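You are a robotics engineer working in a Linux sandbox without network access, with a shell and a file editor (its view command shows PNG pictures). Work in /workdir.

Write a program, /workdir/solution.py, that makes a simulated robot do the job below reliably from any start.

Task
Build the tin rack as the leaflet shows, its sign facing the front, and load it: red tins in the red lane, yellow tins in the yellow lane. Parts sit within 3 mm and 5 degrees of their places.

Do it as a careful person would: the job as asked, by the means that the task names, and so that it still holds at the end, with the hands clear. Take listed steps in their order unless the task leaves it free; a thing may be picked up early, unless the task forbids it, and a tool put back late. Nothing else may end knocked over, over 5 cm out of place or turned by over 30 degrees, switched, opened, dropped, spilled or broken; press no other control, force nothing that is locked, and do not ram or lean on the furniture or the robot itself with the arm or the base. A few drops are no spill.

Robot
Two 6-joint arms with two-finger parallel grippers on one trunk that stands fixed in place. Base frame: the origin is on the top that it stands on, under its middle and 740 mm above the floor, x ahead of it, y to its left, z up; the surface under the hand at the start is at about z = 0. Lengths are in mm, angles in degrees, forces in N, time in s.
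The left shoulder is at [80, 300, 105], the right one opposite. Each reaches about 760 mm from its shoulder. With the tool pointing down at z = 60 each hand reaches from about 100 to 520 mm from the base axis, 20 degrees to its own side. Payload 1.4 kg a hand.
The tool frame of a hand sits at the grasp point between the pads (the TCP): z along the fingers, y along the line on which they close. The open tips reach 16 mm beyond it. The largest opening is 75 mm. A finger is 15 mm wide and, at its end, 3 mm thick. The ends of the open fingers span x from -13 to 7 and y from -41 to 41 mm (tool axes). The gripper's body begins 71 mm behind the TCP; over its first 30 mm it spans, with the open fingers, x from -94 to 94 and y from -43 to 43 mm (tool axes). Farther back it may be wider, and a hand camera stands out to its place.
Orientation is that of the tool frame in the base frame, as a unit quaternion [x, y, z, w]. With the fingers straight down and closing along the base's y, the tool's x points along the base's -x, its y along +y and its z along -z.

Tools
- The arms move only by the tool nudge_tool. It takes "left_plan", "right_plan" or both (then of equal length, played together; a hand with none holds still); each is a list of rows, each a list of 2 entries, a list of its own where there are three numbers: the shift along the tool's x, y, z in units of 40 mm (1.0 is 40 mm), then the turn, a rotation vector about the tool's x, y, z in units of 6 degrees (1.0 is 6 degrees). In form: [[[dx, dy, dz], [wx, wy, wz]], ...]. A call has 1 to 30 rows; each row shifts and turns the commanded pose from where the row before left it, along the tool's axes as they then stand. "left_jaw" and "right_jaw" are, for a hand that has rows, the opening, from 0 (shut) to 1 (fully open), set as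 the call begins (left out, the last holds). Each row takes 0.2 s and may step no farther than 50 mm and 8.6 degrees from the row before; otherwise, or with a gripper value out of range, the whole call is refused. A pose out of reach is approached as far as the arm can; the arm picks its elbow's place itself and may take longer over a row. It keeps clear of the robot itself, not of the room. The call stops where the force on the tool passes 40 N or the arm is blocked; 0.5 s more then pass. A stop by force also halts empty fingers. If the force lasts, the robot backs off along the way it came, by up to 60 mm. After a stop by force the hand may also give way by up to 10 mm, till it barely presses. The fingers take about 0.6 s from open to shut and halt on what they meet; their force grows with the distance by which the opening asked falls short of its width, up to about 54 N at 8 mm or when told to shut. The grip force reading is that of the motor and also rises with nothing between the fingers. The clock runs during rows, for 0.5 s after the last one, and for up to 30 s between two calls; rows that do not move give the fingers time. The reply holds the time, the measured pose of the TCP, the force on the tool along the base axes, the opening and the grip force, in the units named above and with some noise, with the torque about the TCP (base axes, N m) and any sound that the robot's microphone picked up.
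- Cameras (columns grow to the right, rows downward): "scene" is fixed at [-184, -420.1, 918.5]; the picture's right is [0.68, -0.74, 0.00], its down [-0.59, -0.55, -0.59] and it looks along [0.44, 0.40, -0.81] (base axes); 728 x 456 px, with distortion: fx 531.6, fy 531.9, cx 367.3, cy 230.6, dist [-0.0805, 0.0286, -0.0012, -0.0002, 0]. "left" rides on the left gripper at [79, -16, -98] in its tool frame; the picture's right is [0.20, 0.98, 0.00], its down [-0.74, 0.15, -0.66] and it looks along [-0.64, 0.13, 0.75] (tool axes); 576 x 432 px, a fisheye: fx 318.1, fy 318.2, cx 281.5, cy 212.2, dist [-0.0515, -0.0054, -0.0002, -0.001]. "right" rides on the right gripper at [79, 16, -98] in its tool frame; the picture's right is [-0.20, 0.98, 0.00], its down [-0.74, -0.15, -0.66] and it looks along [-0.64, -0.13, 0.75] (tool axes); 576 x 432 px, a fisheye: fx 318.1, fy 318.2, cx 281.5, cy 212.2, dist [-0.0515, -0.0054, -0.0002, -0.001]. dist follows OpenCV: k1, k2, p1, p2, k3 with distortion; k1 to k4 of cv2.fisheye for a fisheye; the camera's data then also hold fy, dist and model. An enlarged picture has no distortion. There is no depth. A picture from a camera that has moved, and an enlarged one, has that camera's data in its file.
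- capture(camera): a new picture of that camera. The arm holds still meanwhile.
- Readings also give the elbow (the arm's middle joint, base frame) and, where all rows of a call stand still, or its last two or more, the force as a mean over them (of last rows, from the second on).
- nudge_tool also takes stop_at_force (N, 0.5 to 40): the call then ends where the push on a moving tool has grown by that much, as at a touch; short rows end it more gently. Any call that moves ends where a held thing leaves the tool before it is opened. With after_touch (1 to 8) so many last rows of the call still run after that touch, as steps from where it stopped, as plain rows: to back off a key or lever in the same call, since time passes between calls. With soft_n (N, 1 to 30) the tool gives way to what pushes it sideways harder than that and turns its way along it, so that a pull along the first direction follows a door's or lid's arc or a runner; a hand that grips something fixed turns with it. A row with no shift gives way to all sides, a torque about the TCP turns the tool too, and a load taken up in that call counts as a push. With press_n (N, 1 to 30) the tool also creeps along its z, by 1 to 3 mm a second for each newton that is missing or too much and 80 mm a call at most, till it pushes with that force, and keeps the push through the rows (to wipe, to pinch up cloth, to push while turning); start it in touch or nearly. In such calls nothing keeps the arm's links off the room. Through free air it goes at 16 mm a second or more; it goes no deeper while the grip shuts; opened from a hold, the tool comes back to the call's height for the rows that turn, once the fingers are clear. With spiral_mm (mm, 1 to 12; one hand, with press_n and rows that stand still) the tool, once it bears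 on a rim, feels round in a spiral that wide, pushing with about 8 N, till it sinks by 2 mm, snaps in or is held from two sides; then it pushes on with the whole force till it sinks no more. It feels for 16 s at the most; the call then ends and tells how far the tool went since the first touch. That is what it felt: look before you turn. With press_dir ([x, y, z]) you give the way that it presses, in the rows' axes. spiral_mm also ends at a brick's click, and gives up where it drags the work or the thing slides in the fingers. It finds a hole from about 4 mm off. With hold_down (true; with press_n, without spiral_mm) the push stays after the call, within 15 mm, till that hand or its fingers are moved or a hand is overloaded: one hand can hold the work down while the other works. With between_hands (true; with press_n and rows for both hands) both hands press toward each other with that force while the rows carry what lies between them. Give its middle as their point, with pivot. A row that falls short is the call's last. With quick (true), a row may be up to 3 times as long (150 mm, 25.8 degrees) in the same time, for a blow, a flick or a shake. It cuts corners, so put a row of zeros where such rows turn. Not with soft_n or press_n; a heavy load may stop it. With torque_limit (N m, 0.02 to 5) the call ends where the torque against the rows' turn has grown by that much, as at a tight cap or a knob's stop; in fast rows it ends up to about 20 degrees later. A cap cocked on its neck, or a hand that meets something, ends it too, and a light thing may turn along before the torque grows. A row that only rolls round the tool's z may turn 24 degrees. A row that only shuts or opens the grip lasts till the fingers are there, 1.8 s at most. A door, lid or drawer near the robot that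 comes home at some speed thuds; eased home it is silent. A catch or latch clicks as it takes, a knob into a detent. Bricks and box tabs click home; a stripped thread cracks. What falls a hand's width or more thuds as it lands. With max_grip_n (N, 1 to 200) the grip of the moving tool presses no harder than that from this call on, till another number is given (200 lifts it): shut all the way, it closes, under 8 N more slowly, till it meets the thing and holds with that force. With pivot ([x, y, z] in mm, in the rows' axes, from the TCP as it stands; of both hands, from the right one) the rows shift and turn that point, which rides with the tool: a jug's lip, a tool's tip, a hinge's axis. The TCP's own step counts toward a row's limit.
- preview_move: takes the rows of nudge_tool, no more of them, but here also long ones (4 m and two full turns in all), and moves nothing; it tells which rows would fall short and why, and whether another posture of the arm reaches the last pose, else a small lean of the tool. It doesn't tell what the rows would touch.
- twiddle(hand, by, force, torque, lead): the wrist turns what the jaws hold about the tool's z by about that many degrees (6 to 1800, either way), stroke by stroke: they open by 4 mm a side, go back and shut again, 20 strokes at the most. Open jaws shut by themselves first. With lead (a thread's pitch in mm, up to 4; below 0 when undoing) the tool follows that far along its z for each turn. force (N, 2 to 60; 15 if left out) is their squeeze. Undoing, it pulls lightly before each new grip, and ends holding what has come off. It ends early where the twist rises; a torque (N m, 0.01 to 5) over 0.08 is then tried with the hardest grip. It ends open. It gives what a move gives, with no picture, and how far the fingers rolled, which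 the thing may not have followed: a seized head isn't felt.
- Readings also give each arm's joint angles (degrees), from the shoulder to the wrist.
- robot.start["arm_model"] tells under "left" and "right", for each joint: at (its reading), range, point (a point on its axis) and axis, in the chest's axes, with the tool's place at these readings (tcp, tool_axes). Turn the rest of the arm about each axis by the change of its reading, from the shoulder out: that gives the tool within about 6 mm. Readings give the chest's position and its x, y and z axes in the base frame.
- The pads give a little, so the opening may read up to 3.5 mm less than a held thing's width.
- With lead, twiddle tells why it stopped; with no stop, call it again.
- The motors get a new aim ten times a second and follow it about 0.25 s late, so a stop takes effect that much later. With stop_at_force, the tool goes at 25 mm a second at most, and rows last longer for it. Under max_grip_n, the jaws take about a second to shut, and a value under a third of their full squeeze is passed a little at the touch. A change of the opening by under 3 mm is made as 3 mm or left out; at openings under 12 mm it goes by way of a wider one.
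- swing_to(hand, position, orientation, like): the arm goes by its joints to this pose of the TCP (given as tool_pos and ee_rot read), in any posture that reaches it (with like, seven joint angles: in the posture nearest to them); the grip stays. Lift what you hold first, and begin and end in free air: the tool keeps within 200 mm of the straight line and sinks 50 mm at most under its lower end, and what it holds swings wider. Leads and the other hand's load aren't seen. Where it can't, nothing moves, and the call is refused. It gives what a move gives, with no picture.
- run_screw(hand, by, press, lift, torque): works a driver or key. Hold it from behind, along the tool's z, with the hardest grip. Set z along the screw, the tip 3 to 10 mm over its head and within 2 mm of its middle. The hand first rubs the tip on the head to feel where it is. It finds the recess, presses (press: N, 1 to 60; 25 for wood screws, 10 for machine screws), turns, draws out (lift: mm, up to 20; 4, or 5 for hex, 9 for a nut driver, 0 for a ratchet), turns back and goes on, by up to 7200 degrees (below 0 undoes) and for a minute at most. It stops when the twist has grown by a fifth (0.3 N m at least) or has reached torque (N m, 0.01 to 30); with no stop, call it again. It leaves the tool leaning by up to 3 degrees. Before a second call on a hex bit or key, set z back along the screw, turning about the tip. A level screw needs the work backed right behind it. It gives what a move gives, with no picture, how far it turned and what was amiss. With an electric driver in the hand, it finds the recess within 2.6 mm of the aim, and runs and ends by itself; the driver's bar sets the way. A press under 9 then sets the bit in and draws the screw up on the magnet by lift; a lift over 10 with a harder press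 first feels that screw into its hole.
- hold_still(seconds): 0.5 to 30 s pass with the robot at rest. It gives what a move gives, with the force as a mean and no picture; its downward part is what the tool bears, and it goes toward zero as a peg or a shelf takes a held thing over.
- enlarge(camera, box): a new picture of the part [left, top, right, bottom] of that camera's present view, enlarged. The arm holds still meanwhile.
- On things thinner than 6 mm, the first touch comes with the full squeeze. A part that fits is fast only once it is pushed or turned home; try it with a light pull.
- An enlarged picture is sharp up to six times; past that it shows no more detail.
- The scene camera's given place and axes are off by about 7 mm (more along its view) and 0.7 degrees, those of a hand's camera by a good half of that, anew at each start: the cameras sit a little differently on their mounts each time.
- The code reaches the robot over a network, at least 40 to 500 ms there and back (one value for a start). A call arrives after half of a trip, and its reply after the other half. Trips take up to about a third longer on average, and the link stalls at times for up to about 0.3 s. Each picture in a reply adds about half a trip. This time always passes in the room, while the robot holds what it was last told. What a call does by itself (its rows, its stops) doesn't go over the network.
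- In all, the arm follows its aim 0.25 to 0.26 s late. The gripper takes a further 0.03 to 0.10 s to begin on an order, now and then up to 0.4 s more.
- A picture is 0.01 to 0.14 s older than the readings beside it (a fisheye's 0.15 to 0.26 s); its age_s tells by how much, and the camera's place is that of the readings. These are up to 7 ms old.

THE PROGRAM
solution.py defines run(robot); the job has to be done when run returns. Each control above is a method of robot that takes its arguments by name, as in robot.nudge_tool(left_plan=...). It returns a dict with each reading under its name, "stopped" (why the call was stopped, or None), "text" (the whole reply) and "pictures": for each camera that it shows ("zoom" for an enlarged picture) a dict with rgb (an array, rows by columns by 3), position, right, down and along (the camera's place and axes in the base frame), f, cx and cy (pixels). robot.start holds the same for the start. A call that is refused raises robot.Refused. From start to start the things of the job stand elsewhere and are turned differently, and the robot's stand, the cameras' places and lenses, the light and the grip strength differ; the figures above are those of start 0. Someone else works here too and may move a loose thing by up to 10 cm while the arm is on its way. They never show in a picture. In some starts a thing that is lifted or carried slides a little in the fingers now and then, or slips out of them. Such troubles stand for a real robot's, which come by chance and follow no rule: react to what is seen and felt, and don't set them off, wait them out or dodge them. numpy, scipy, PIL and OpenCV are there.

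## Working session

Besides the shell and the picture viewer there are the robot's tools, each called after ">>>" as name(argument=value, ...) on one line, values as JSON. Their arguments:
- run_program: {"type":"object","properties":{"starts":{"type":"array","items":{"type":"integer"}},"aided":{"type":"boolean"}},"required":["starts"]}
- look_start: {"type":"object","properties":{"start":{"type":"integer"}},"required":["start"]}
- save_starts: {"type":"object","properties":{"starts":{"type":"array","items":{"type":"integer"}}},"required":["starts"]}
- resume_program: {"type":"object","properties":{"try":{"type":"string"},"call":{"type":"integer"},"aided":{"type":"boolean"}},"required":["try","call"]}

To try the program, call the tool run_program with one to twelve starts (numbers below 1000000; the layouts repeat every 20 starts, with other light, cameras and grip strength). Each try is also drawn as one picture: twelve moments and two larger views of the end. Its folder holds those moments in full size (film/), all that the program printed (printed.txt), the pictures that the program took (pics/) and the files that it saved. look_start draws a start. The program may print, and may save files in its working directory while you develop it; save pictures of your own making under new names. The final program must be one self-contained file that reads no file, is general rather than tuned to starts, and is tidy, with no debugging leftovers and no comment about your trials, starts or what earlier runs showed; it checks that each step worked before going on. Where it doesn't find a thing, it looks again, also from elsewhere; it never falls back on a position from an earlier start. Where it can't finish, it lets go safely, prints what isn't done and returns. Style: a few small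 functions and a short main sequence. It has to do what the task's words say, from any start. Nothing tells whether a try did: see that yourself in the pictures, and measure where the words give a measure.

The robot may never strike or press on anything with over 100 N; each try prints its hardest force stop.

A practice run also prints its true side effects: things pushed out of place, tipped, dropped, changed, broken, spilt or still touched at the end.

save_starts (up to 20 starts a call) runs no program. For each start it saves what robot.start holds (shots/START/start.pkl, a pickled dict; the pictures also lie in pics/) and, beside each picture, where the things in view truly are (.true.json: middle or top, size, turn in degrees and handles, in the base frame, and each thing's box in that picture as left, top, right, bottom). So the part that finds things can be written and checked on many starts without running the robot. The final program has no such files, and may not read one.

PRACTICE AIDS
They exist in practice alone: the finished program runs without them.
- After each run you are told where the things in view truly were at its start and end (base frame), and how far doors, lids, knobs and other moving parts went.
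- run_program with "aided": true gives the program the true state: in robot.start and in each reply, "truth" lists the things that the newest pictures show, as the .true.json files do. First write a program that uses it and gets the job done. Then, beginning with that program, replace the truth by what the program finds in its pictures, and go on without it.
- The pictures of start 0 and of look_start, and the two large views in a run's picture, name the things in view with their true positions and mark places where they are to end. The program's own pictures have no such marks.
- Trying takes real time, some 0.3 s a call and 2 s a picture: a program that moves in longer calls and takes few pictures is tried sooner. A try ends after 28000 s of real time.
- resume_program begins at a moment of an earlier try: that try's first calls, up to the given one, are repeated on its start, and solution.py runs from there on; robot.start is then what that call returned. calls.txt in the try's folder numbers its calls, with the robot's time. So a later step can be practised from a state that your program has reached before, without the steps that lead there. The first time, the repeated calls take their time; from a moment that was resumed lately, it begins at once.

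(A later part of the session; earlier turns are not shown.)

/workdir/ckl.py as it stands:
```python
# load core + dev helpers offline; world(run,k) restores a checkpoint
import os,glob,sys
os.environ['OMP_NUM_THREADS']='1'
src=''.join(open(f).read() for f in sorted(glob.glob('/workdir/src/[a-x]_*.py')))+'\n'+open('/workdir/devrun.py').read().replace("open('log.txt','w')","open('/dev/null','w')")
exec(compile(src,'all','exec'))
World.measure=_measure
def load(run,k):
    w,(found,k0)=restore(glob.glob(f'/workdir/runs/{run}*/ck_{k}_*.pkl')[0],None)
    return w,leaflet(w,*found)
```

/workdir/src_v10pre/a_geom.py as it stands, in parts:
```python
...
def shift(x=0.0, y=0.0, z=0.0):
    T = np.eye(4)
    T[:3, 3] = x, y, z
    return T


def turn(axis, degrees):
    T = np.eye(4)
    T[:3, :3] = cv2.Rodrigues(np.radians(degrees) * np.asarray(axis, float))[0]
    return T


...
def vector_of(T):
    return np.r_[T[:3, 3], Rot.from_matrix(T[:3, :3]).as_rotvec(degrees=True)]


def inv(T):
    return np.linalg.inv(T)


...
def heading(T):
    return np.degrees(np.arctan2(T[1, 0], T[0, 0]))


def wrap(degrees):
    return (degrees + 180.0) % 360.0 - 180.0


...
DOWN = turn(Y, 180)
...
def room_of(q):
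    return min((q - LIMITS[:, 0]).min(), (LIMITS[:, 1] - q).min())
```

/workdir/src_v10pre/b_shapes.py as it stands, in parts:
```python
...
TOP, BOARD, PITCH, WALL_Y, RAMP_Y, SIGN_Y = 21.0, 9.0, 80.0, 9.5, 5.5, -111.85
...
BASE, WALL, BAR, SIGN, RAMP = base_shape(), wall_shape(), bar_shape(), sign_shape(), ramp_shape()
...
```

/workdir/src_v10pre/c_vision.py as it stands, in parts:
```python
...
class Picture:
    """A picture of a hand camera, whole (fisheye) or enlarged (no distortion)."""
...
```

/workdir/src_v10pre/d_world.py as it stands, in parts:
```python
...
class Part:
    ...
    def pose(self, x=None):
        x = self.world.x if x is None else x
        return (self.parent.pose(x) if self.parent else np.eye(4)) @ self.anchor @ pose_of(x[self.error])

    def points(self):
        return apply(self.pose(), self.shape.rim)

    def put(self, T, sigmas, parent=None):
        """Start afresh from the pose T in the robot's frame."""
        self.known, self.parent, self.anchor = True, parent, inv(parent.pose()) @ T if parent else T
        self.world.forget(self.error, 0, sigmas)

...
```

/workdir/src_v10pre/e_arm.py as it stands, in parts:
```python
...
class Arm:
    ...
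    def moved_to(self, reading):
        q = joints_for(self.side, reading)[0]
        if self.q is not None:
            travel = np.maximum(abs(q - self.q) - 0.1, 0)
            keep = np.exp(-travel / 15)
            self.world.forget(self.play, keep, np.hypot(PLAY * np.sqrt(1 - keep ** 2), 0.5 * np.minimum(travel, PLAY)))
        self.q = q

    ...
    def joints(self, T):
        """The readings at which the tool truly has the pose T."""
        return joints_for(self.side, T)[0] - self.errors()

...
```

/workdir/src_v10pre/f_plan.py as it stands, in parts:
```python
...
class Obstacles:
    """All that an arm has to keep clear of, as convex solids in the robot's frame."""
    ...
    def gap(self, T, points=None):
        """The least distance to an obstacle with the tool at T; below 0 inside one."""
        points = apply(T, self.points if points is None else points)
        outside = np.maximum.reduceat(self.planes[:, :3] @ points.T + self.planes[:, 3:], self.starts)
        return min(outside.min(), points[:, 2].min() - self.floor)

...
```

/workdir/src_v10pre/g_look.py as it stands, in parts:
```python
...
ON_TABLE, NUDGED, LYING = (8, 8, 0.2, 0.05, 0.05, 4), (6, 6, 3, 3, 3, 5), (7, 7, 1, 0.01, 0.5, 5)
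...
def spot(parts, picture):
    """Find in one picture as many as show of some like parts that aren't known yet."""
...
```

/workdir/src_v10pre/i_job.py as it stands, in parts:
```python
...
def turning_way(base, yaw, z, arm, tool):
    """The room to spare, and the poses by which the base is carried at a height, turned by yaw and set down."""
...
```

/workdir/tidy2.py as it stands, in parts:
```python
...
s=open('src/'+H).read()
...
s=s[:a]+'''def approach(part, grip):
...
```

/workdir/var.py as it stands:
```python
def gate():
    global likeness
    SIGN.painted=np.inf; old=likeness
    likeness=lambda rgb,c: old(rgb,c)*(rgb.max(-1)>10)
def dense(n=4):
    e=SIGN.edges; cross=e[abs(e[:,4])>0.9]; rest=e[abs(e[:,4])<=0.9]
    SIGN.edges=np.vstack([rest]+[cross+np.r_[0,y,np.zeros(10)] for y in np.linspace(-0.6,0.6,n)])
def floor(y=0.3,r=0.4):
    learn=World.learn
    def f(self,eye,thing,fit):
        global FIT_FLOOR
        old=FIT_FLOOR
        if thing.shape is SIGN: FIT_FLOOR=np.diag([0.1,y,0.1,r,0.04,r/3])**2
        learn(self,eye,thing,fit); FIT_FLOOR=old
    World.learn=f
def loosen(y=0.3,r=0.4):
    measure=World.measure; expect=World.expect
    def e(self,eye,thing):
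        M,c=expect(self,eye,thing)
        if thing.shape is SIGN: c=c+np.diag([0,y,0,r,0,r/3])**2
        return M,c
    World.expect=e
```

```bash
cd /workdir; awk '/== checkpoint 7 /,/== checkpoint 8 /' runs/041_start90/log.txt | grep "seen\|felt\|MISHAP\|home?\|NOTE\|grip\|doubt" | cut -c1-120; for v in "pass" "gate();dense()"; do echo "== $v"; Q=1 timeout 280 python3 signtest.py "exec(open('var.py').read());$v" "[(0,7,0),(4,12,6)]"; done
```

```text
home? True [-188.59  163.09   -3.98    0.14   -0.04   83.87] 342.5 -4.4
grip sign 0.63 [-16.   0.  31.] [ 0.  0. -1.] [0. 1. 0.] [   0.   -111.85   13.      0.      0.      0.  ] left
doubt (5, 0, 10, 0, 4, 0) right 0.57 against 0.58 True
doubt (5, 0, 10, 0, 4, 0) left 0.56 against 0.58 True
doubt (10, 0, 15, 0, 20, 0) right 0.72 against 0.58 True
doubt (10, 0, 15, 0, 20, 0) left 0.56 against 0.72 True
doubt (5, 0, 10, 0, 4, 0) right 0.56 against 0.63 True
doubt (10, 0, 15, 0, 20, 0) right 0.62 against 0.63 True
doubt (10, 0, 15, 0, 20, 0) left 0.53 against 0.63 True
felt [-5.78 -1.38  9.76 -0.28 -0.57 -0.3 ] 10.5
doubt (3, 3, 0, 0, 0, 2) right 0.67 against 0.72 True
doubt (5, 0, 10, 0, 4, 0) right 0.55 against 0.44 False
doubt (10, 0, 15, 0, 20, 0) right 0.54 against 0.55 True
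doubt (10, 0, 15, 0, 20, 0) left 0.59 against 0.55 True
doubt (5, 0, 10, 0, 4, 0) right 0.7 against 0.71 True
doubt (5, 0, 10, 0, 4, 0) left 0.61 against 0.71 True
doubt (10, 0, 15, 0, 20, 0) right 0.71 against 0.71 True
doubt (10, 0, 15, 0, 20, 0) left 0.67 against 0.71 True
felt [-5.43 -1.47 11.39  0.05 -0.47 -0.44] 12.0
doubt (5, 0, 10, 0, 4, 0) right 0.58 against 0.66 True
doubt (5, 0, 10, 0, 4, 0) left 0.6 against 0.66 True
doubt (10, 0, 15, 0, 20, 0) right 0.6 against 0.66 True
doubt (10, 0, 15, 0, 20, 0) left 0.7 against 0.66 True
doubt (5, 0, 10, 0, 4, 0) right 0.65 against 0.74 True
doubt (5, 0, 10, 0, 4, 0) left 0.71 against 0.74 True
doubt (10, 0, 15, 0, 20, 0) right 0.64 against 0.74 True
doubt (10, 0, 15, 0, 20, 0) left 0.72 against 0.74 True
felt [-3.01 -2.61  1.97  0.14  0.57 -0.45] 2.7
seen [-2.56 -3.3   3.    0.11  0.39 -0.55] 3.5
doubt (6, 6, 3, 3, 3, 5) right 0.46 against 0.66 True
doubt (6, 6, 3, 3, 3, 5) left 0.75 against 0.66 True
home? True [-8.75 -8.66  6.69  3.02  5.12 -1.13] 13.4 13.1
doubt (6, 6, 3, 3, 3, 5) left 0.68 against 0.7 True
doubt (6, 6, 3, 3, 3, 5) right 0.98 against 0.7 True
NOTE second look True
home? True [-3.31 -4.74  8.29 -0.36  0.41 -1.4 ] 7.2 8.8
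grip sign 0.9 [16.  0. 31.] [ 0.  0. -1.] [0. 1. 0.] [   0.   -111.85   13.      0.      0.      0.  ] left
doubt (3, 3, 0, 0, 0, 2) right 0.7 against 0.74 True
felt [-0.87 -0.36 -0.73  0.03  0.24 -0.17] -0.4
seen [-0.22 -0.06 -0.2   0.07  0.06  0.14] -0.1
home? True [ 0.65  3.23 -0.46 -0.92 -0.03  0.2 ] 4.1 -0.4
home? True [ 0.65  3.23 -0.46 -0.92 -0.03  0.2 ] 4.1 -0.4
== pass
prior error (0, 7, 0) runs 39 bad 7 in hand median abs [0.77, 1.29, 0.2] seated mean [-0.24, -0.2, 1.37, 0.24, 0.03, -0.09] rms [0.94, 0.91, 3.22, 0.36, 0.63, 0.3]
prior error (4, 12, 6) runs 39 bad 19 in hand median abs [1.25, 1.94, 0.53] seated mean [-0.59, -0.29, 2.22, 0.28, 0.39, -0.02] rms [1.05, 0.92, 3.71, 0.41, 0.82, 0.33]
== gate();dense()
prior error (0, 7, 0) runs 39 bad 6 in hand median abs [0.66, 1.15, 0.22] seated mean [-0.1, -0.17, 1.01, 0.22, 0.18, -0.08] rms [0.85, 0.88, 2.99, 0.34, 0.63, 0.3]
prior error (4, 12, 6) runs 39 bad 12 in hand median abs [0.8, 1.13, 0.29] seated mean [-0.44, -0.23, 1.58, 0.22, 0.76, -0.01] rms [1.22, 0.88, 3.4, 0.4, 1.68, 0.39]
```

```bash
cd /workdir; sed -n '69,84p;112p;115p;117p;139,140p;156,157p' runs/048_start111/log.txt | cut -c1-150; for r in runs/0*_start{51,71,91,47,67,87,107,55,75,95,35}; do [ -f $r/log.txt ] && echo "$r: $(grep '^turn' $r/log.txt | tr -s ' ' | tr '\n' ';') $(grep -A12 '^base .*\] \[' $r/log.txt | grep '^  o.* base' | tail -1 | cut -c1-90)"; done; python3 - <<'E'
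exec(open('/workdir/ckl.py').read())
for run in ('048_start111','039_start91'):
  for k in (0,1):
    w,steps=load(run,k); print(run,k,vector_of(w.base.pose()).round(1),w.leaflet,[vector_of(s.part.pose())[[0,1,5]].round() for s in steps[:2]])
E
```

```text
base [374.14  44.23  -0.13  -0.03   0.04  90.72]
parts board [305.08 318.99   0.1    0.05   0.03  -0.64]
sign [303.8  203.99   9.     0.05   0.03  -0.64]
cross bar [304.31 249.99   9.04   0.05   0.03  -0.64]
cross bar [304.83 295.99   9.08   0.05   0.03  -0.64]
wall [305.34 341.98   9.12   0.05   0.03  -0.64]
wall [305.86 387.98   9.15   0.05   0.03  -0.64]
wall [306.37 433.98   9.19   0.05   0.03  -0.64]
ramp [ 330.25 -389.08    9.22   -4.25   -1.12    6.3 ]
ramp [ 163.3  -110.47    2.99    0.44    0.48   76.84]
red tin [ 351.39 -197.47   35.88   -0.15    0.14   86.86]
red tin [ 262.18 -192.89   36.42    0.01   -0.01   87.09]
red tin [ 440.87 -206.14   36.     -0.13    0.14   87.5 ]
yellow tin [ 257.18 -294.04   36.19   -0.01    0.01   87.26]
yellow tin [ 344.14 -301.95   35.91   -0.13    0.15   87.03]
yellow tin [ 435.33 -306.34   35.85   -0.02    0.03   86.88]
  o017 l base       0.99/0.98/791 d [ 1.86 -1.84  0.96 -0.13 -0.07 -0.16] s [8.37 8.89 3.21 0.6  0.31 4.03] 0.2s
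  o018 l base       1.00/1.00/587 d [-2.42 -0.75  1.   -0.16  0.15  0.05] s [2.69 2.78 2.55 0.43 0.37 0.65] 0.2s
  o019 l base       0.99/0.98/555 d [-0.54 -0.8   0.11 -0.05  0.06 -0.13] s [1.26 1.48 1.45 0.3  0.26 0.13] 0.2s
  o020 r base       0.99/0.94/808 d [ 1.58 -5.1   0.14 -0.42 -0.27 -0.36] s [8.36 8.75 3.02 0.58 0.26 4.03] 0.2s
home? True [ -74.55 -394.17   -7.3    -4.25   -0.79   -4.96] 407.7 -4.6
  o024 l base       0.94/0.86/503 d [ 0.65  0.67  1.85 -0.81 -1.1   0.28] s [3.61 3.23 3.43 0.27 0.57 0.5 ] 0.2s
  o025 r base       1.00/1.00/404 d [-1.19 -3.75  1.53 -0.17  0.05 -0.01] s [2.24 2.43 2.49 0.47 0.36 0.39] 0.1s
runs/031_start51: turn 89.59840073963576 [240. 19.78 55. ] [315. 3.78 -2. ] -13.626330442983686 right;turn 89.59840073963576 [280. 27.78 75. ] [315. 3.78 -2. ] -16.335958004003615 right;turn -90.40159926036424 [220. 19.78 55. ] [315. 3.78 -2. ] 5.961398503538973 left;turn 89.74247481945281 [240. 20.28 55. ] [315. 36.28 -2. ] 3.0520651457446206 right;turn 89.74247481945281 [280. 28.28 75. ] [315. 36.28 -2. ] -2.7769759652307897 right;turn -90.25752518054719 [220. 20.28 55. ] [315. 36.28 -2. ] 7.283878605659538 left;turn -90.54528854705268 [220. 33.36 55. ] [315. 73.36 -2. ] -4.639406825764155 right;turn -90.54528854705268 [280. 33.36 75. ] [315. 73.36 -2. ] -15.431889423464014 left;turn -90.54528854705268 [220. 33.36 55. ] [315. 73.36 -2. ] -4.639406825764155 right;turn -90.54528854705268 [280. 33.36 75. ] [315. 73.36 -2. ] -15.431889423464014 left;turn -90.54528854705268 [220. 33.36 55. ] [315. 73.36 -2. ] -4.639406825764155 right;turn -90.54528854705268 [280. 33.36 75. ] [315. 73.36 -2. ] -15.431889423464014 left;turn -90.54528854705268 [220. 33.36 55. ] [315. 73.36 -2. ] -4.639406825764155 right;turn -90.54528854705268 [280. 33.36 75. ] [315. 73.36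 -2. ] -15.431889423464014 left;turn -90.54528854705268 [220. 33.36 55. ] [315. 73.36 -2. ] -4.639406825764155 right;turn -90.54528854705268 [280. 33.36 75. ] [315. 73.36 -2. ] -15.431889423464014 left;turn -90.54528854705268 [220. 33.36 55. ] [315. 73.36 -2. ] -4.639406825764155 right;turn -90.54528854705268 [280. 33.36 75. ] [315. 73.36 -2. ] -15.431889423464014 left;turn -90.54528854705268 [220. 33.36 55. ] [315. 73.36 -2. ] -4.639406825764155 right;turn -90.54528854705268 [280. 33.36 75. ] [315. 73.36 -2. ] -15.431889423464014 left;turn -90.54528854705268 [220. 33.36 55. ] [315. 73.36 -2. ] -4.639406825764155 right;turn -90.54528854705268 [280. 33.36 75. ] [315. 73.36 -2. ] -15.431889423464014 left;turn -90.54528854705268 [220. 33.36 55. ] [315. 73.36 -2. ] -4.639406825764155 right;turn -90.54528854705268 [280. 33.36 75. ] [315. 73.36 -2. ] -15.431889423464014 left;turn -90.54528854705268 [220. 33.36 55. ] [315. 73.36 -2. ] -4.639406825764155 right;turn -90.54528854705268 [280. 33.36 75. ] [315. 73.36 -2. ] -15.431889423464014 left;turn -90.54528854705268 [220. 33.36 55. ] [315. 73.36 -2. ] -4.639406825764155 right;turn -90.54528854705268 [280. 33.36 75. ] [315. 73.36 -2. ] -15.431889423464014 left;   o019 l base       0.99/0.97/799 d [-1.53 -4.97  2.24 -0.35 -0.16  0.24] s [8.4  8.9  2.8
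runs/032_start71: turn 3.1 0 [220. 19.59 55. ] [330. 29.59 -2. ] left;turn -2.2 -78 [200. 50.76 55. ] [315. -9.24 -2. ] left;   o020 r base       0.54/0.11/773 d [-0.1   3.72  5.55  0.6   0.39 -4.51] s [8.33 8.8  2.9
runs/033_start71:  
runs/034_start71: turn 1.0 -90 [200. -20.45 75. ] [330. 49.55 -2. ] left;turn 0.1 -90 [200. -16.62 75. ] [330. 53.38 -2. ] left; 
runs/035_start71: turn 1.0 -90 [200. -20.45 75. ] [330. 49.55 -2. ] left;turn -0.6 -90 [200. -15.96 55. ] [330. 54.04 -2. ] left;   o007 l base       0.99/0.93/789 d [ 0.69  3.32 -2.1  -0.5   0.   -0.11] s [8.29 8.62 2.4
runs/039_start91: turn 2.7 1 [220. 15.22 55. ] [330. 35.22 -2. ] left;turn -0.2 -90 [220. 8.07 38. ] [330. 48.07 -2. ] right;   o019 l base       0.99/0.96/775 d [-1.98  0.82 -0.83 -0.51 -0.05  0.54] s [8.27 8.66 2.4
runs/028_start47: turn 83.25435513738609 [280. 54.34 55. ] [285. 30.34 -2. ] 4.534144120157791 left;turn 82.6827390612467 [200. 41.88 26. ] [285. 33.88 -2. ] 20.82097918118903 left;   o019 l base       0.99/0.95/790 d [-1.48  4.52 -0.04 -0.37 -0.17 -0.28] s [8.32 8.74 2.4
runs/039_start67: turn 0.5 7 [260. 52.72 55. ] [300. 32.72 -2. ] left;turn -0.4 -90 [200. 41.37 26. ] [300. 51.37 -2. ] right;   o020 l base       0.97/0.92/767 d [-2.28  2.07 -1.41 -0.59 -0.09  0.11] s [8.26 8.68 2.3
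runs/041_start87: turn 0.6 7 [200. 39.91 26. ] [285. 29.91 -2. ] left;turn 2.9 -77 [220. 57.82 75. ] [285. 17.82 -2. ] left;   o019 l base       1.00/0.96/740 d [ 2.02  0.88  2.2  -0.09 -0.56 -0.56] s [8.68 8.42 2.6
runs/048_start107: turn 0.6 7 [200. 40.39 26. ] [300. 30.39 -2. ] left;turn 0.5 -90 [260. 52.05 55. ] [300. 52.05 -2. ] right;   o019 l base       1.00/1.00/787 d [-0.59 -0.38 -1.23 -0.6   0.06  0.45] s [8.26 8.62 2.3
runs/038_start55: turn 0.3 -90 [200. 41.25 26. ] [300. 41.25 -2. ] right;   o017 l base       0.98/0.91/766 d [-2.33  1.88  0.41 -0.37 -0.24  0.41] s [8.29 8.72 2.7
runs/041_start75: turn 0.3 -90 [200. 39.58 26. ] [300. 39.58 -2. ] right;   o016 l base       0.97/0.91/777 d [ 0.65  2.57  0.26 -0.31 -0.31  0.2 ] s [8.31 8.75 2.7
runs/046_start95: turn 0.2 -90 [220. 40.85 55. ] [300. 40.85 -2. ] right;   o021 l base       0.98/0.89/790 d [-1.78  3.7   0.48 -0.39 -0.31 -0.16] s [8.3  8.69 2.6
runs/023_start35:  
runs/024_start35: turn -94.14744707299279 [200. 40.7 19. ] [300. 24.7 -2. ] 18.098329433811955 right; 
runs/025_start35: turn -94.24204749574986 [200. 40.33 26. ] [300. 24.33 -2. ] 16.685038407000107 right;   o016 l base       1.00/1.00/751 d [ 4.65  1.38  0.73 -0.26 -0.26 -0.05] s [8.32 8.75 2.7
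048_start111 0 [374.1  44.2  -0.1  -0.    0.   90.7] [np.float64(504.1412589123754), np.float64(44.23403898499738)] [array([ 330., -389.,    6.]), array([ 163., -110.,   77.])]
048_start111 1 [328.8 -27.5   0.1  -0.1   0.  -78.8] [np.float64(504.1412589123754), np.float64(44.23403898499738)] [array([327.,  13.,  11.]), array([ 164., -109.,   77.])]
039_start91 0 [372.7  45.2  -0.1  -0.    0.   91.1] [np.float64(502.7133446626461), np.float64(45.22191706692099)] [array([ 330., -388.,    7.]), array([ 161., -115.,   77.])]
039_start91 1 [332.   50.1   0.   -0.    0.  -89.7] [np.float64(502.7133446626461), np.float64(45.22191706692099)] [array([338.,  90.,   0.]), array([ 161., -115.,   77.])]
```

```bash
cd /workdir; cat > t26.py <<'E'
exec(open('/workdir/ckl.py').read())
import json
np.set_printoptions(precision=1,suppress=True,linewidth=170)
P='runs/047_start111/pics/'
w,steps=load('048_start111',0); L,R=w.arms
def pic(n,arm):
    d=json.load(open(P+n+'.json')); d['rgb']=cv2.imread(P+n+'.png')[...,::-1]
    p=Picture(d,arm); arm.moved_to(p.pose@inv(arm.mount)); return p
ramp=steps[1].part; L.q=L.park
for n in ('035_right','039_right','043_right','047_right'):
    ramp.known=False; spot([ramp],pic(n,R)); print(n,ramp.known,vector_of(ramp.pose()))
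R.q=R.park
for n in ('076_left',):
    w.base.known=False; spot([w.base],pic(n,L)); print(n,w.base.known,vector_of(w.base.pose()))
L.q=L.park; w.troubles=1
for n in ('103_right','115_right','191_right','205_right'):
    p=pic(n,R); w.base.known=ramp.known=False; spot([w.base],p); spot([ramp],p); print(n,w.base.known,vector_of(w.base.pose()),w.base.points()[:,2].max().round(),ramp.known,vector_of(ramp.pose()))
for n in ('080_left','082_left','197_left','199_left'):
    pic(n,L); print(n,vector_of(L.pose()@DOWN))
E
python3 t26.py; grep -n "" runs/047_start111/calls.txt | sed -n 140,175p | grep -v preview | awk '{printf "%s:%s:%s ", $1,$2,$4}'
```

```text
035_right False [ 163.3 -110.5    3.     0.4    0.5   76.8]
039_right False [ 163.3 -110.5    3.     0.4    0.5   76.8]
043_right False [ 163.3 -110.5    3.     0.4    0.5   76.8]
047_right True [ 162.2 -110.8    2.3    0.5    0.9   77. ]
076_left True [330.5  27.7   0.    0.    0.   -0.2]
103_right True [310.4  -9.6  14.9  -6.3   5.1 -78.4] 52.0 True [ 162.8 -110.     1.2    3.     2.4   76.9]
115_right False [310.7  -9.3  15.6  -6.2   5.1 -78.4] 52.0 True [ 165.  -110.4    3.9   -0.2    0.2   77. ]
191_right True [308.5  -9.8  15.9  -6.3   5.1 -77.9] 53.0 True [ 162.4 -108.5   -3.8    1.3    3.1 -101.7]
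205_right True [367.3  -9.8   3.2  -0.1  -0.2 -74.3] 25.0 False [ 163.2 -108.1   -3.4    1.4    3.  -101.6]
080_left [329.7  29.6  90.3   0.    0.1 -90.1]
082_left [330.6  26.9  54.5  -0.2  -0.4 -90. ]
197_left [319.3  -8.6 103.6  -2.7   6.1  11.9]
199_left [305.8 -19.8  53.6  -0.2   0.7  14.9]
141:141:358.5:nudge_tool 142:142:358.6:capture 144:144:367.8:nudge_tool 145:145:367.9:capture 147:147:375.9:nudge_tool 149:149:379.7:nudge_tool 150:150:379.8:capture 152:152:394.8:nudge_tool 153:153:394.9:capture 155:155:398.4:nudge_tool 156:156:398.6:capture 158:158:417.2:nudge_tool 160:160:421.2:nudge_tool 161:161:421.4:capture 162:162:425.1:nudge_tool 163:163:425.2:capture 164:164:429.2:nudge_tool 166:166:432.4:nudge_tool 168:168:435.1:nudge_tool 169:169:435.2:capture 171:171:449.8:nudge_tool 172:172:449.9:capture 174:174:455.3:nudge_tool 
```

```bash
cd /workdir; sed -n 60,120p src/a_geom.py; cat > t27.py <<'E'
exec(open('/workdir/ckl.py').read())
np.set_printoptions(precision=0,suppress=True,linewidth=170)
for run,pose in (('048_start111',(330,28,0)),('048_start107',(300,30,7)),('046_start95',None)):
    w,steps=load(run,0); base=w.base
    if pose: base.put(shift(*pose[:2])@turn(Z,pose[2]),ON_TABLE)
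    wanted=wrap(-90-heading(base.pose()))
    tools=[shift(z=TOP+10)@turn(Z,side)@DOWN for side in (90,-90)]
    for how in product((26,38,55,75),w.arms,tools):
        room,way,arm,tool=turning_way(base,wanted,*how)
        if room>-15:
            ob=Obstacles(arm,[base,arm.other],floor=-99); Q=np.array([arm.joints(T@tool) for T in way]); r=[room_of(q) for q in Q]; g=[ob.gap(T,BASE.rim) for T in way]
            print(run,how[0],arm.side,'%.1f'%room,'spot',way[8][:2,3],'home',way[-1][:2,3],'reach %.1f at'%min(r),np.argmin(r),Q[np.argmin(r)],'gap %.1f at'%min(g),np.argmin(g),'home gap %.1f'%g[-1])
E
python3 t27.py
```

```text
    return (degrees + 180.0) % 360.0 - 180.0


def first(option):
    return option[0]


def blend(A, B, s):
    """The pose a share s of the way from A to B."""
    return A @ pose_of(s * vector_of(inv(A) @ B))


# ---------------------------------------------------------------- the build of an arm

DOWN = turn(Y, 180)
SHOULDER = {"left": np.array([60.0, 300.0, 105.0]), "right": np.array([60.0, -300.0, 105.0])}
SHOULDER_OUT, UPPER_ARM, FOREARM, FOREARM_BEND, WRIST = 20.0, 264.05, 252.2, 13.75, 74.0
HAND = np.array([44.0, 0.0, 166.3])
LIMITS = np.array([[-140, 140], [-88, 118], [28, 175], [-88, 88], [-88, 88], [-118, 118]], float)


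def links(side, q):
    """The frames after each joint; the last is the tool's."""
    steps = [shift(*SHOULDER[side]) @ turn(Z, q[0]),
             shift(x=SHOULDER_OUT) @ turn(Y, q[1]),
             shift(z=UPPER_ARM) @ turn(Y, q[2] - FOREARM_BEND),
             shift(z=FOREARM) @ turn(Y, q[3] + FOREARM_BEND - 180),
             shift(z=-WRIST) @ turn(X, q[4]),
             turn(Z, q[5]) @ DOWN @ shift(*HAND)]
    for i in range(1, 6):
        steps[i] = steps[i - 1] @ steps[i]
    return steps


def tool_at(side, q):
    return links(side, q)[-1]


def joints_for(side, T):
    """Joint angles that give the tool pose T, and the degrees left to the nearest limit."""
    w = apply(T, -HAND) - SHOULDER[side]
    yaw = np.degrees(np.arctan2(w[1], w[0]))
    M = turn(Z, -yaw) @ T @ DOWN
    pitch, roll = np.arctan2(M[0, 2], M[2, 2]), np.arcsin(np.clip(-M[1, 2], -1, 1))
    spin = np.arctan2(M[1, 0], M[1, 1])
    r = np.hypot(w[0], w[1]) + WRIST * np.sin(pitch) - SHOULDER_OUT
    h = w[2] + WRIST * np.cos(pitch)
    c = (r * r + h * h - UPPER_ARM ** 2 - FOREARM ** 2) / (2 * UPPER_ARM * FOREARM)
    bend = np.arccos(np.clip(c, -1, 1))
    lean = np.arctan2(r, h) - np.arctan2(FOREARM * np.sin(bend), UPPER_ARM + FOREARM * np.cos(bend))
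    lean, bend, pitch, roll, spin = np.degrees([lean, bend, pitch, roll, spin])
    q = np.array([yaw, lean, bend + FOREARM_BEND, pitch + 180 - lean - bend - FOREARM_BEND, roll, spin])
    return q, room_of(q)


def within_limits(q, spare):
    return np.clip(q, LIMITS[:, 0] + spare, LIMITS[:, 1] - spare)


def room_of(q):
    return min((q - LIMITS[:, 0]).min(), (LIMITS[:, 1] - q).min())
048_start111 26 right -14.3 spot [300.  63.] home [300.  73.] reach 4.3 at 10 [57. 52. 45. 84.  1.  5.] gap -7.3 at 7 home gap 8.6
048_start111 38 right -4.6 spot [200.   3.] home [300.  73.] reach 4.4 at 24 [ 53.  48.  49.  84.   1. -51.] gap 3.4 at 23 home gap 8.6
048_start107 26 right -4.4 spot [220.  40.] home [300.  50.] reach 12.9 at 24 [ 51.  42.  62.  75.   0. -49.] gap 2.6 at 11 home gap 36.0
048_start107 38 right -5.4 spot [220.  40.] home [300.  50.] reach 10.1 at 24 [ 51.  42.  59.  78.   0. -49.] gap 2.6 at 11 home gap 36.0
048_start107 55 right 0.5 spot [260.  50.] home [300.  50.] reach 6.0 at 24 [ 51.  43.  54.  82.   0. -49.] gap 9.9 at 10 home gap 36.0
046_start95 26 right -6.5 spot [220.  31.] home [300.  41.] reach 15.2 at 24 [ 50.  40.  65.  73.   1. -51.] gap 0.5 at 11 home gap 33.3
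046_start95 38 right -4.2 spot [220.  41.] home [300.  41.] reach 12.5 at 24 [ 50.  40.  62.  76.   1. -51.] gap 3.8 at 14 home gap 33.3
046_start95 55 right 0.2 spot [220.  41.] home [300.  41.] reach 8.4 at 24 [ 50.  40.  58.  80.   1. -51.] gap 9.6 at 11 home gap 33.3
```

```bash
cd /workdir; ls; wc -l src/*.py; cat src/b_shapes.py
```

```text
build.py
bundle.py
cadfit.py
cal1.pkl
cfg.txt
ckl.py
col.pkl
colrows.pkl
core.py
corr0.npy
dev.py
devlib.py
devrun.py
dry.py
dryall.sh
ed.py
exp5.py
exp6.py
exp7.py
exp_body.py
exp_cad.py
exp_fric.py
exp_r.py
exp_rep.py
exp_survey.py
exp_wall.py
final_v6.py
final_v9.py
fit0.py
hits.py
kin0.py
lg.sh
lint.py
mis.sh
mont.py
pecks.sh
pics
plan_test.py
rect.py
refit.py
runs
shots
signset.py
signtest.py
sm.sh
solution.py
src
src_v1
src_v10pre
src_v2
src_v3
src_v4
src_v5
src_v6
src_v7
src_v8
src_v9
st.sh
start0
t1.py
t10.py
t11.py
t12.py
t13.py
t14.py
t15.py
t16.py
t17.py
t18.py
t19.py
t2.py
t20.py
t21.py
t22.py
t23.py
t24.py
t25.py
t26.py
t27.py
t28.py
t29.py
t3.py
t30.py
t31.py
t32.py
t33.py
t34.py
t35.py
t4.py
t5.py
t6.py
t7.py
t8.py
t9.py
tidy1.py
tidy2.py
tins.pkl
v
var.py
zoomfit.py
  120 src/a_geom.py
  191 src/b_shapes.py
  219 src/c_vision.py
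  120 src/d_world.py
  196 src/e_arm.py
  128 src/f_plan.py
  181 src/g_look.py
  337 src/h_grip.py
  266 src/i_job.py
 1758 total


# ---------------------------------------------------------------- shapes of the parts

TOP, BOARD, PITCH, WALL_Y, RAMP_Y, SIGN_Y = 21.0, 9.0, 80.0, 9.5, 5.5, -111.85
FOOT, TAB, LOW, HIGH, NOTCH = 3.0, 9.3, 59.2, 83.0, 92.0
RAMP_LOW, RAMP_HIGH, TIN_R, LABEL_R, LABEL = 16.0, 32.0, 26.5, 26.0, 30.5
SLOPE = (RAMP_HIGH - RAMP_LOW) / 152
RIM_R, RIM_X, BEAD = 26.5, 35.0, 1.3
FINGER_FRONT = [(6.07, 3.56, 12), (6.32, 4.8, 4), (6.58, 6.18, -5), (6.83, 7.7, -14), (7.08, 11.25, -23),
                (7.33, 14.72, -32), (7.59, 18.21, -41), (7.84, 21.69, -50)]
FINGER_BACK = [(-9.52, 12), (-14.87, 6), (-19.75, 0), (-25.05, -8), (-30.44, -16), (-37.53, -26)]
FINGER_CUTS = [(-7, 3, 16), (-20, 5.5, 0), (-29, 7.7, -14), (-48, 18, -40), (-80, 25, -68)]


def hull(points):
    """The bounding planes (outward normal, offset) of the convex solid round the points."""
    return np.unique(ConvexHull(points).equations.round(5), axis=0)


def corners(xs, ys, zs):
    return np.array([(x, y, z) for x in xs for y in ys for z in zs], float)


def dots(a, b, step):
    n = max(1, int(np.linalg.norm(np.subtract(b, a)) / step))
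    return a + (np.arange(n)[:, None] + 0.5) / n * np.subtract(b, a)


class Shape:
    """A thing in its own frame: x along its length, z up.

    edges: rows of point, direction and the normals of the two faces that meet there, each as long
    as its face is wide. solids: convex pieces. rim: points for keeping clear. painted: how far from
    its middle the faces have its colour.
    """

    def __init__(self, name, colour=None):
        self.name, self.colour, self.painted, self.round, self.thickness = name, colour, 0.0, False, 0.0
        self.edges, self.solids, self.rim = np.zeros((0, 12)), [], np.zeros((0, 3))

    def edge(self, a, b, face, other, step=3.0):
        along = np.subtract(b, a) / np.linalg.norm(np.subtract(b, a))
        self.edges = np.vstack([self.edges] + [np.r_[p, along, face, other] for p in dots(a, b, step)])

    def outline(self, x0, x1, y0, y1, z):
        ring = [(x0, y0, z), (x1, y0, z), (x1, y1, z), (x0, y1, z)]
        for a, b in zip(ring, ring[1:] + ring[:1]):
            self.edge(a, b, 99 * Z, 99 * Z, 4.0)

    def solid(self, points):
        self.solids.append(hull(points))
        self.rim = np.vstack([self.rim, points])
        return self

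    def foot(self, length, inset):
        """The tapered lowest millimetres of a part that goes into the base. Its edges count only as outlines."""
        signs = np.array([(-1, -1, 0), (1, -1, 0), (1, 1, 0), (-1, 1, 0)])
        upper = signs * (length / 2, self.thickness / 2, 0) + FOOT * Z
        lower = upper - signs * (*inset, 0) - FOOT * Z
        for i, out in enumerate((-X, -Y, X, Y)):
            taper = (FOOT * out - inset[i % 2] * Z) / 99
            self.edge(upper[i - 1], upper[i], 9 * out, taper)
            self.edge(lower[i - 1], lower[i], -Z, taper)
        return self.solid(np.vstack([upper, lower]))

    def add(self, other, T):
        turned = (other.edges.reshape(-1, 4, 3) @ T[:3, :3].T).reshape(-1, 12)
        self.edges = np.vstack([self.edges, turned + np.r_[T[:3, 3], np.zeros(9)]])
        self.solids += [planes @ inv(T) for planes in other.solids]
        self.rim = np.vstack([self.rim, apply(T, other.rim)])


def prism(name, colour, profile, thickness, pieces):
    """A board cut to an anticlockwise profile in x and z; pieces are convex parts of that profile."""
    shape, half = Shape(name, colour), thickness / 2 * Y
    shape.painted, shape.thickness = 0.0 if colour == "cream" else np.inf, thickness
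    ring = np.array([(x, 0, z) for x, z in profile], float)
    sides = np.roll(ring, -1, 0) - ring
    faces = np.cross(Y, sides)
    for i, (a, side, face) in enumerate(zip(ring, sides, faces)):
        if np.linalg.norm(side) > 5 and not a[2] == a[2] + side[2] == FOOT:
            for s in (-1, 1):
                shape.edge(a + s * half, a + side + s * half, 25 * s * Y, face * thickness / np.linalg.norm(face))
        sharp = np.cross(sides[i - 1], side)[1] < -0.5 * np.linalg.norm(side) * np.linalg.norm(sides[i - 1])
        if sharp and a[2] != FOOT:
            shape.edge(a - 0.8 * half, a + 0.8 * half, faces[i - 1], face, 2.0)
        shape.rim = np.vstack([shape.rim, dots(a - half, a + side - half, 20), dots(a + half, a + side + half, 20)])
    for piece in pieces:
        shape.solid([(x, y, z) for x, z in piece for y in (-half[1], half[1])])
    return shape


def notch(x, mouth, depth):
    """A notch with a lead-in, run through from +x to -x when it is cut downward (depth below 0)."""
    s = -np.sign(depth)
    side = [(5.3, mouth), (3.45, mouth - s * 4), (3.45, mouth + depth)]
    return [(x + s * w, z) for w, z in side] + [(x - s * w, z) for w, z in side[::-1]]


def box2(x0, x1, z0, z1):
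    return [(x0, z0), (x1, z0), (x1, z1), (x0, z1)]


def base_shape():
    shape = Shape("base", "blue").solid(corners((-100, 100), (-122, 122), (0, TOP)))
    shape.thickness = PITCH - 35.4
    shape.rim = np.vstack([corners((-100, 100), np.linspace(-122, 122, 13), (0, TOP)),
                           corners(range(-80, 81, 20), (-122, 122), (0, TOP))])
    shape.outline(-100, 100, -122.2, 122, TOP)
    shape.outline(-70.6, 70.6, SIGN_Y - 1.8, SIGN_Y + 1.8, TOP)
    for x in (-PITCH, 0, PITCH):
        shape.outline(x - 3.4, x + 3.4, WALL_Y - 85.9, WALL_Y + 85.9, TOP)
    for x in (-PITCH / 2, PITCH / 2):
        shape.outline(x - 17.7, x + 17.7, RAMP_Y - 76.7, RAMP_Y + 76.7, TOP)
        shape.outline(x - 30.2, x + 30.2, -102.9, -76.5, TOP)
    return shape


def wall_shape():
    profile = ([(-85, FOOT), (85, FOOT), (85, TAB), (105, TAB), (105, HIGH)] + notch(NOTCH, HIGH, -12)
               + [(74, HIGH), (-66, LOW)] + notch(-NOTCH, LOW, -12) + [(-105, LOW), (-105, TAB), (-85, TAB)])
    pieces = [box2(-85, 85, FOOT, TAB + 1), box2(-105, 105, TAB, LOW),
              [(-66, LOW), (105, LOW - 1), (105, HIGH), (74, HIGH)]]
    return prism("wall", "wood", profile, 6, pieces).foot(170, (1.5, 1.5))


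def bar_shape():
    notches = [point for x in (-PITCH, 0, PITCH) for point in notch(x, 0, 16)]
    return prism("cross bar", "green", [(-98, 0)] + notches + [(98, 0), (98, 36), (-98, 36)], 6, [box2(-98, 98, 0, 36)])


def sign_shape():
    return prism("sign", "cream", box2(-70, 70, FOOT, 36), 3, [box2(-70, 70, FOOT, 36)]).foot(140, (1.5, 0.7))


def ramp_shape():
    profile = [(-76, FOOT), (76, FOOT), (76, RAMP_HIGH), (-76, RAMP_LOW)]
    return prism("ramp", "brown", profile, 34, [profile]).foot(152, (1.5, 1.5))


def tin_shape(colour):
    """A tin about its middle; its edges are those of the paper label and the outlines of its two beads."""
    shape = Shape(colour + " tin", colour)
    shape.painted, shape.round, shape.thickness = LABEL + 1, True, 2 * TIN_R
    out = [np.array([0, np.cos(a), np.sin(a)]) for a in np.radians(np.arange(0, 360, 7.5))]
    for before, n, after in zip(np.roll(out, 1, 0), out, np.roll(out, -1, 0)):
        shape.edge(LABEL_R * n - LABEL * X, LABEL_R * n + LABEL * X, (before + n) / 99, (n + after) / 99)
        for s in (-1, 1):
            shape.edge(LABEL_R * n + s * LABEL * X, LABEL_R * after + s * LABEL * X, 8 * n, 8 * n)
            across = [np.cos(a) * n + np.sin(a) * s * X for a in np.radians(np.arange(-15, 76, 15))]
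            for inner, m, outer in zip(across[::2], across[1::2], across[2::2]):
                point = (RIM_R - BEAD) * n + (RIM_X - BEAD) * s * X + BEAD * m
                shape.edge(point + before - after, point + after - before, inner / 99, outer / 99, 9.0)
    return shape.solid([LABEL_R * n + x * X for n in out[::3] for x in (-35, 35)])


def board_shape(loaded):
    """The parts board with its rails, bare or with the six plates standing in them."""
    shape = Shape("parts board", "green").solid(corners((-140, 140), (-135, 135), (0, BOARD)))
    shape.outline(-140, 140, -135, 135, BOARD)
    for plate, y in PLATES:
        shape.solid(corners((-60, 60), (y - 8, y + 8), (0, BOARD + (20 if plate is WALL else 12))))
        if loaded:
            shape.add(plate, shift(0, y, BOARD))
    return shape


@lru_cache(None)
def hand_shape(opening):
    """The gripper in the tool frame; its edges are the fingers' outlines."""
    shape = Shape("hand")
    for s in (-1, 1):
        front = [(x, s * (opening / 2 + t), z) for x, t, z in FINGER_FRONT]
        back = [(x, s * (opening / 2 + 0.7), z) for x, z in FINGER_BACK]
        for line in (front, back):
            for a, b in zip(line, line[1:]):
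                shape.edge(a, b, 0 * Z, 0 * Z, 2.5)
        cuts = [corners((x, 7), (s * opening / 2, s * (opening / 2 + t)), [z]) for x, t, z in FINGER_CUTS]
        for a, b in zip(cuts, cuts[1:]):
            shape.solid(np.vstack([a, (a + b) / 2, b]))
    shape.solid(corners((-86, -40, 8), (-50, -25, 0, 25, 50), (-68, -110)))
    shape.rim = np.vstack([shape.rim, CAMERA_BOX, corners((-80, -8), (-35, 35), (-150, -200))])
    return shape


CAMERA_BOX = corners((65, 95), (-30, 0, 30), (-84, -112))
BASE, WALL, BAR, SIGN, RAMP = base_shape(), wall_shape(), bar_shape(), sign_shape(), ramp_shape()
TINS = {colour: tin_shape(colour) for colour in ("red", "yellow")}
PLATES = [(SIGN, -115), (BAR, -69), (BAR, -23), (WALL, 23), (WALL, 69), (WALL, 115)]
KIT, BARE_BOARD = board_shape(True), board_shape(False)
```

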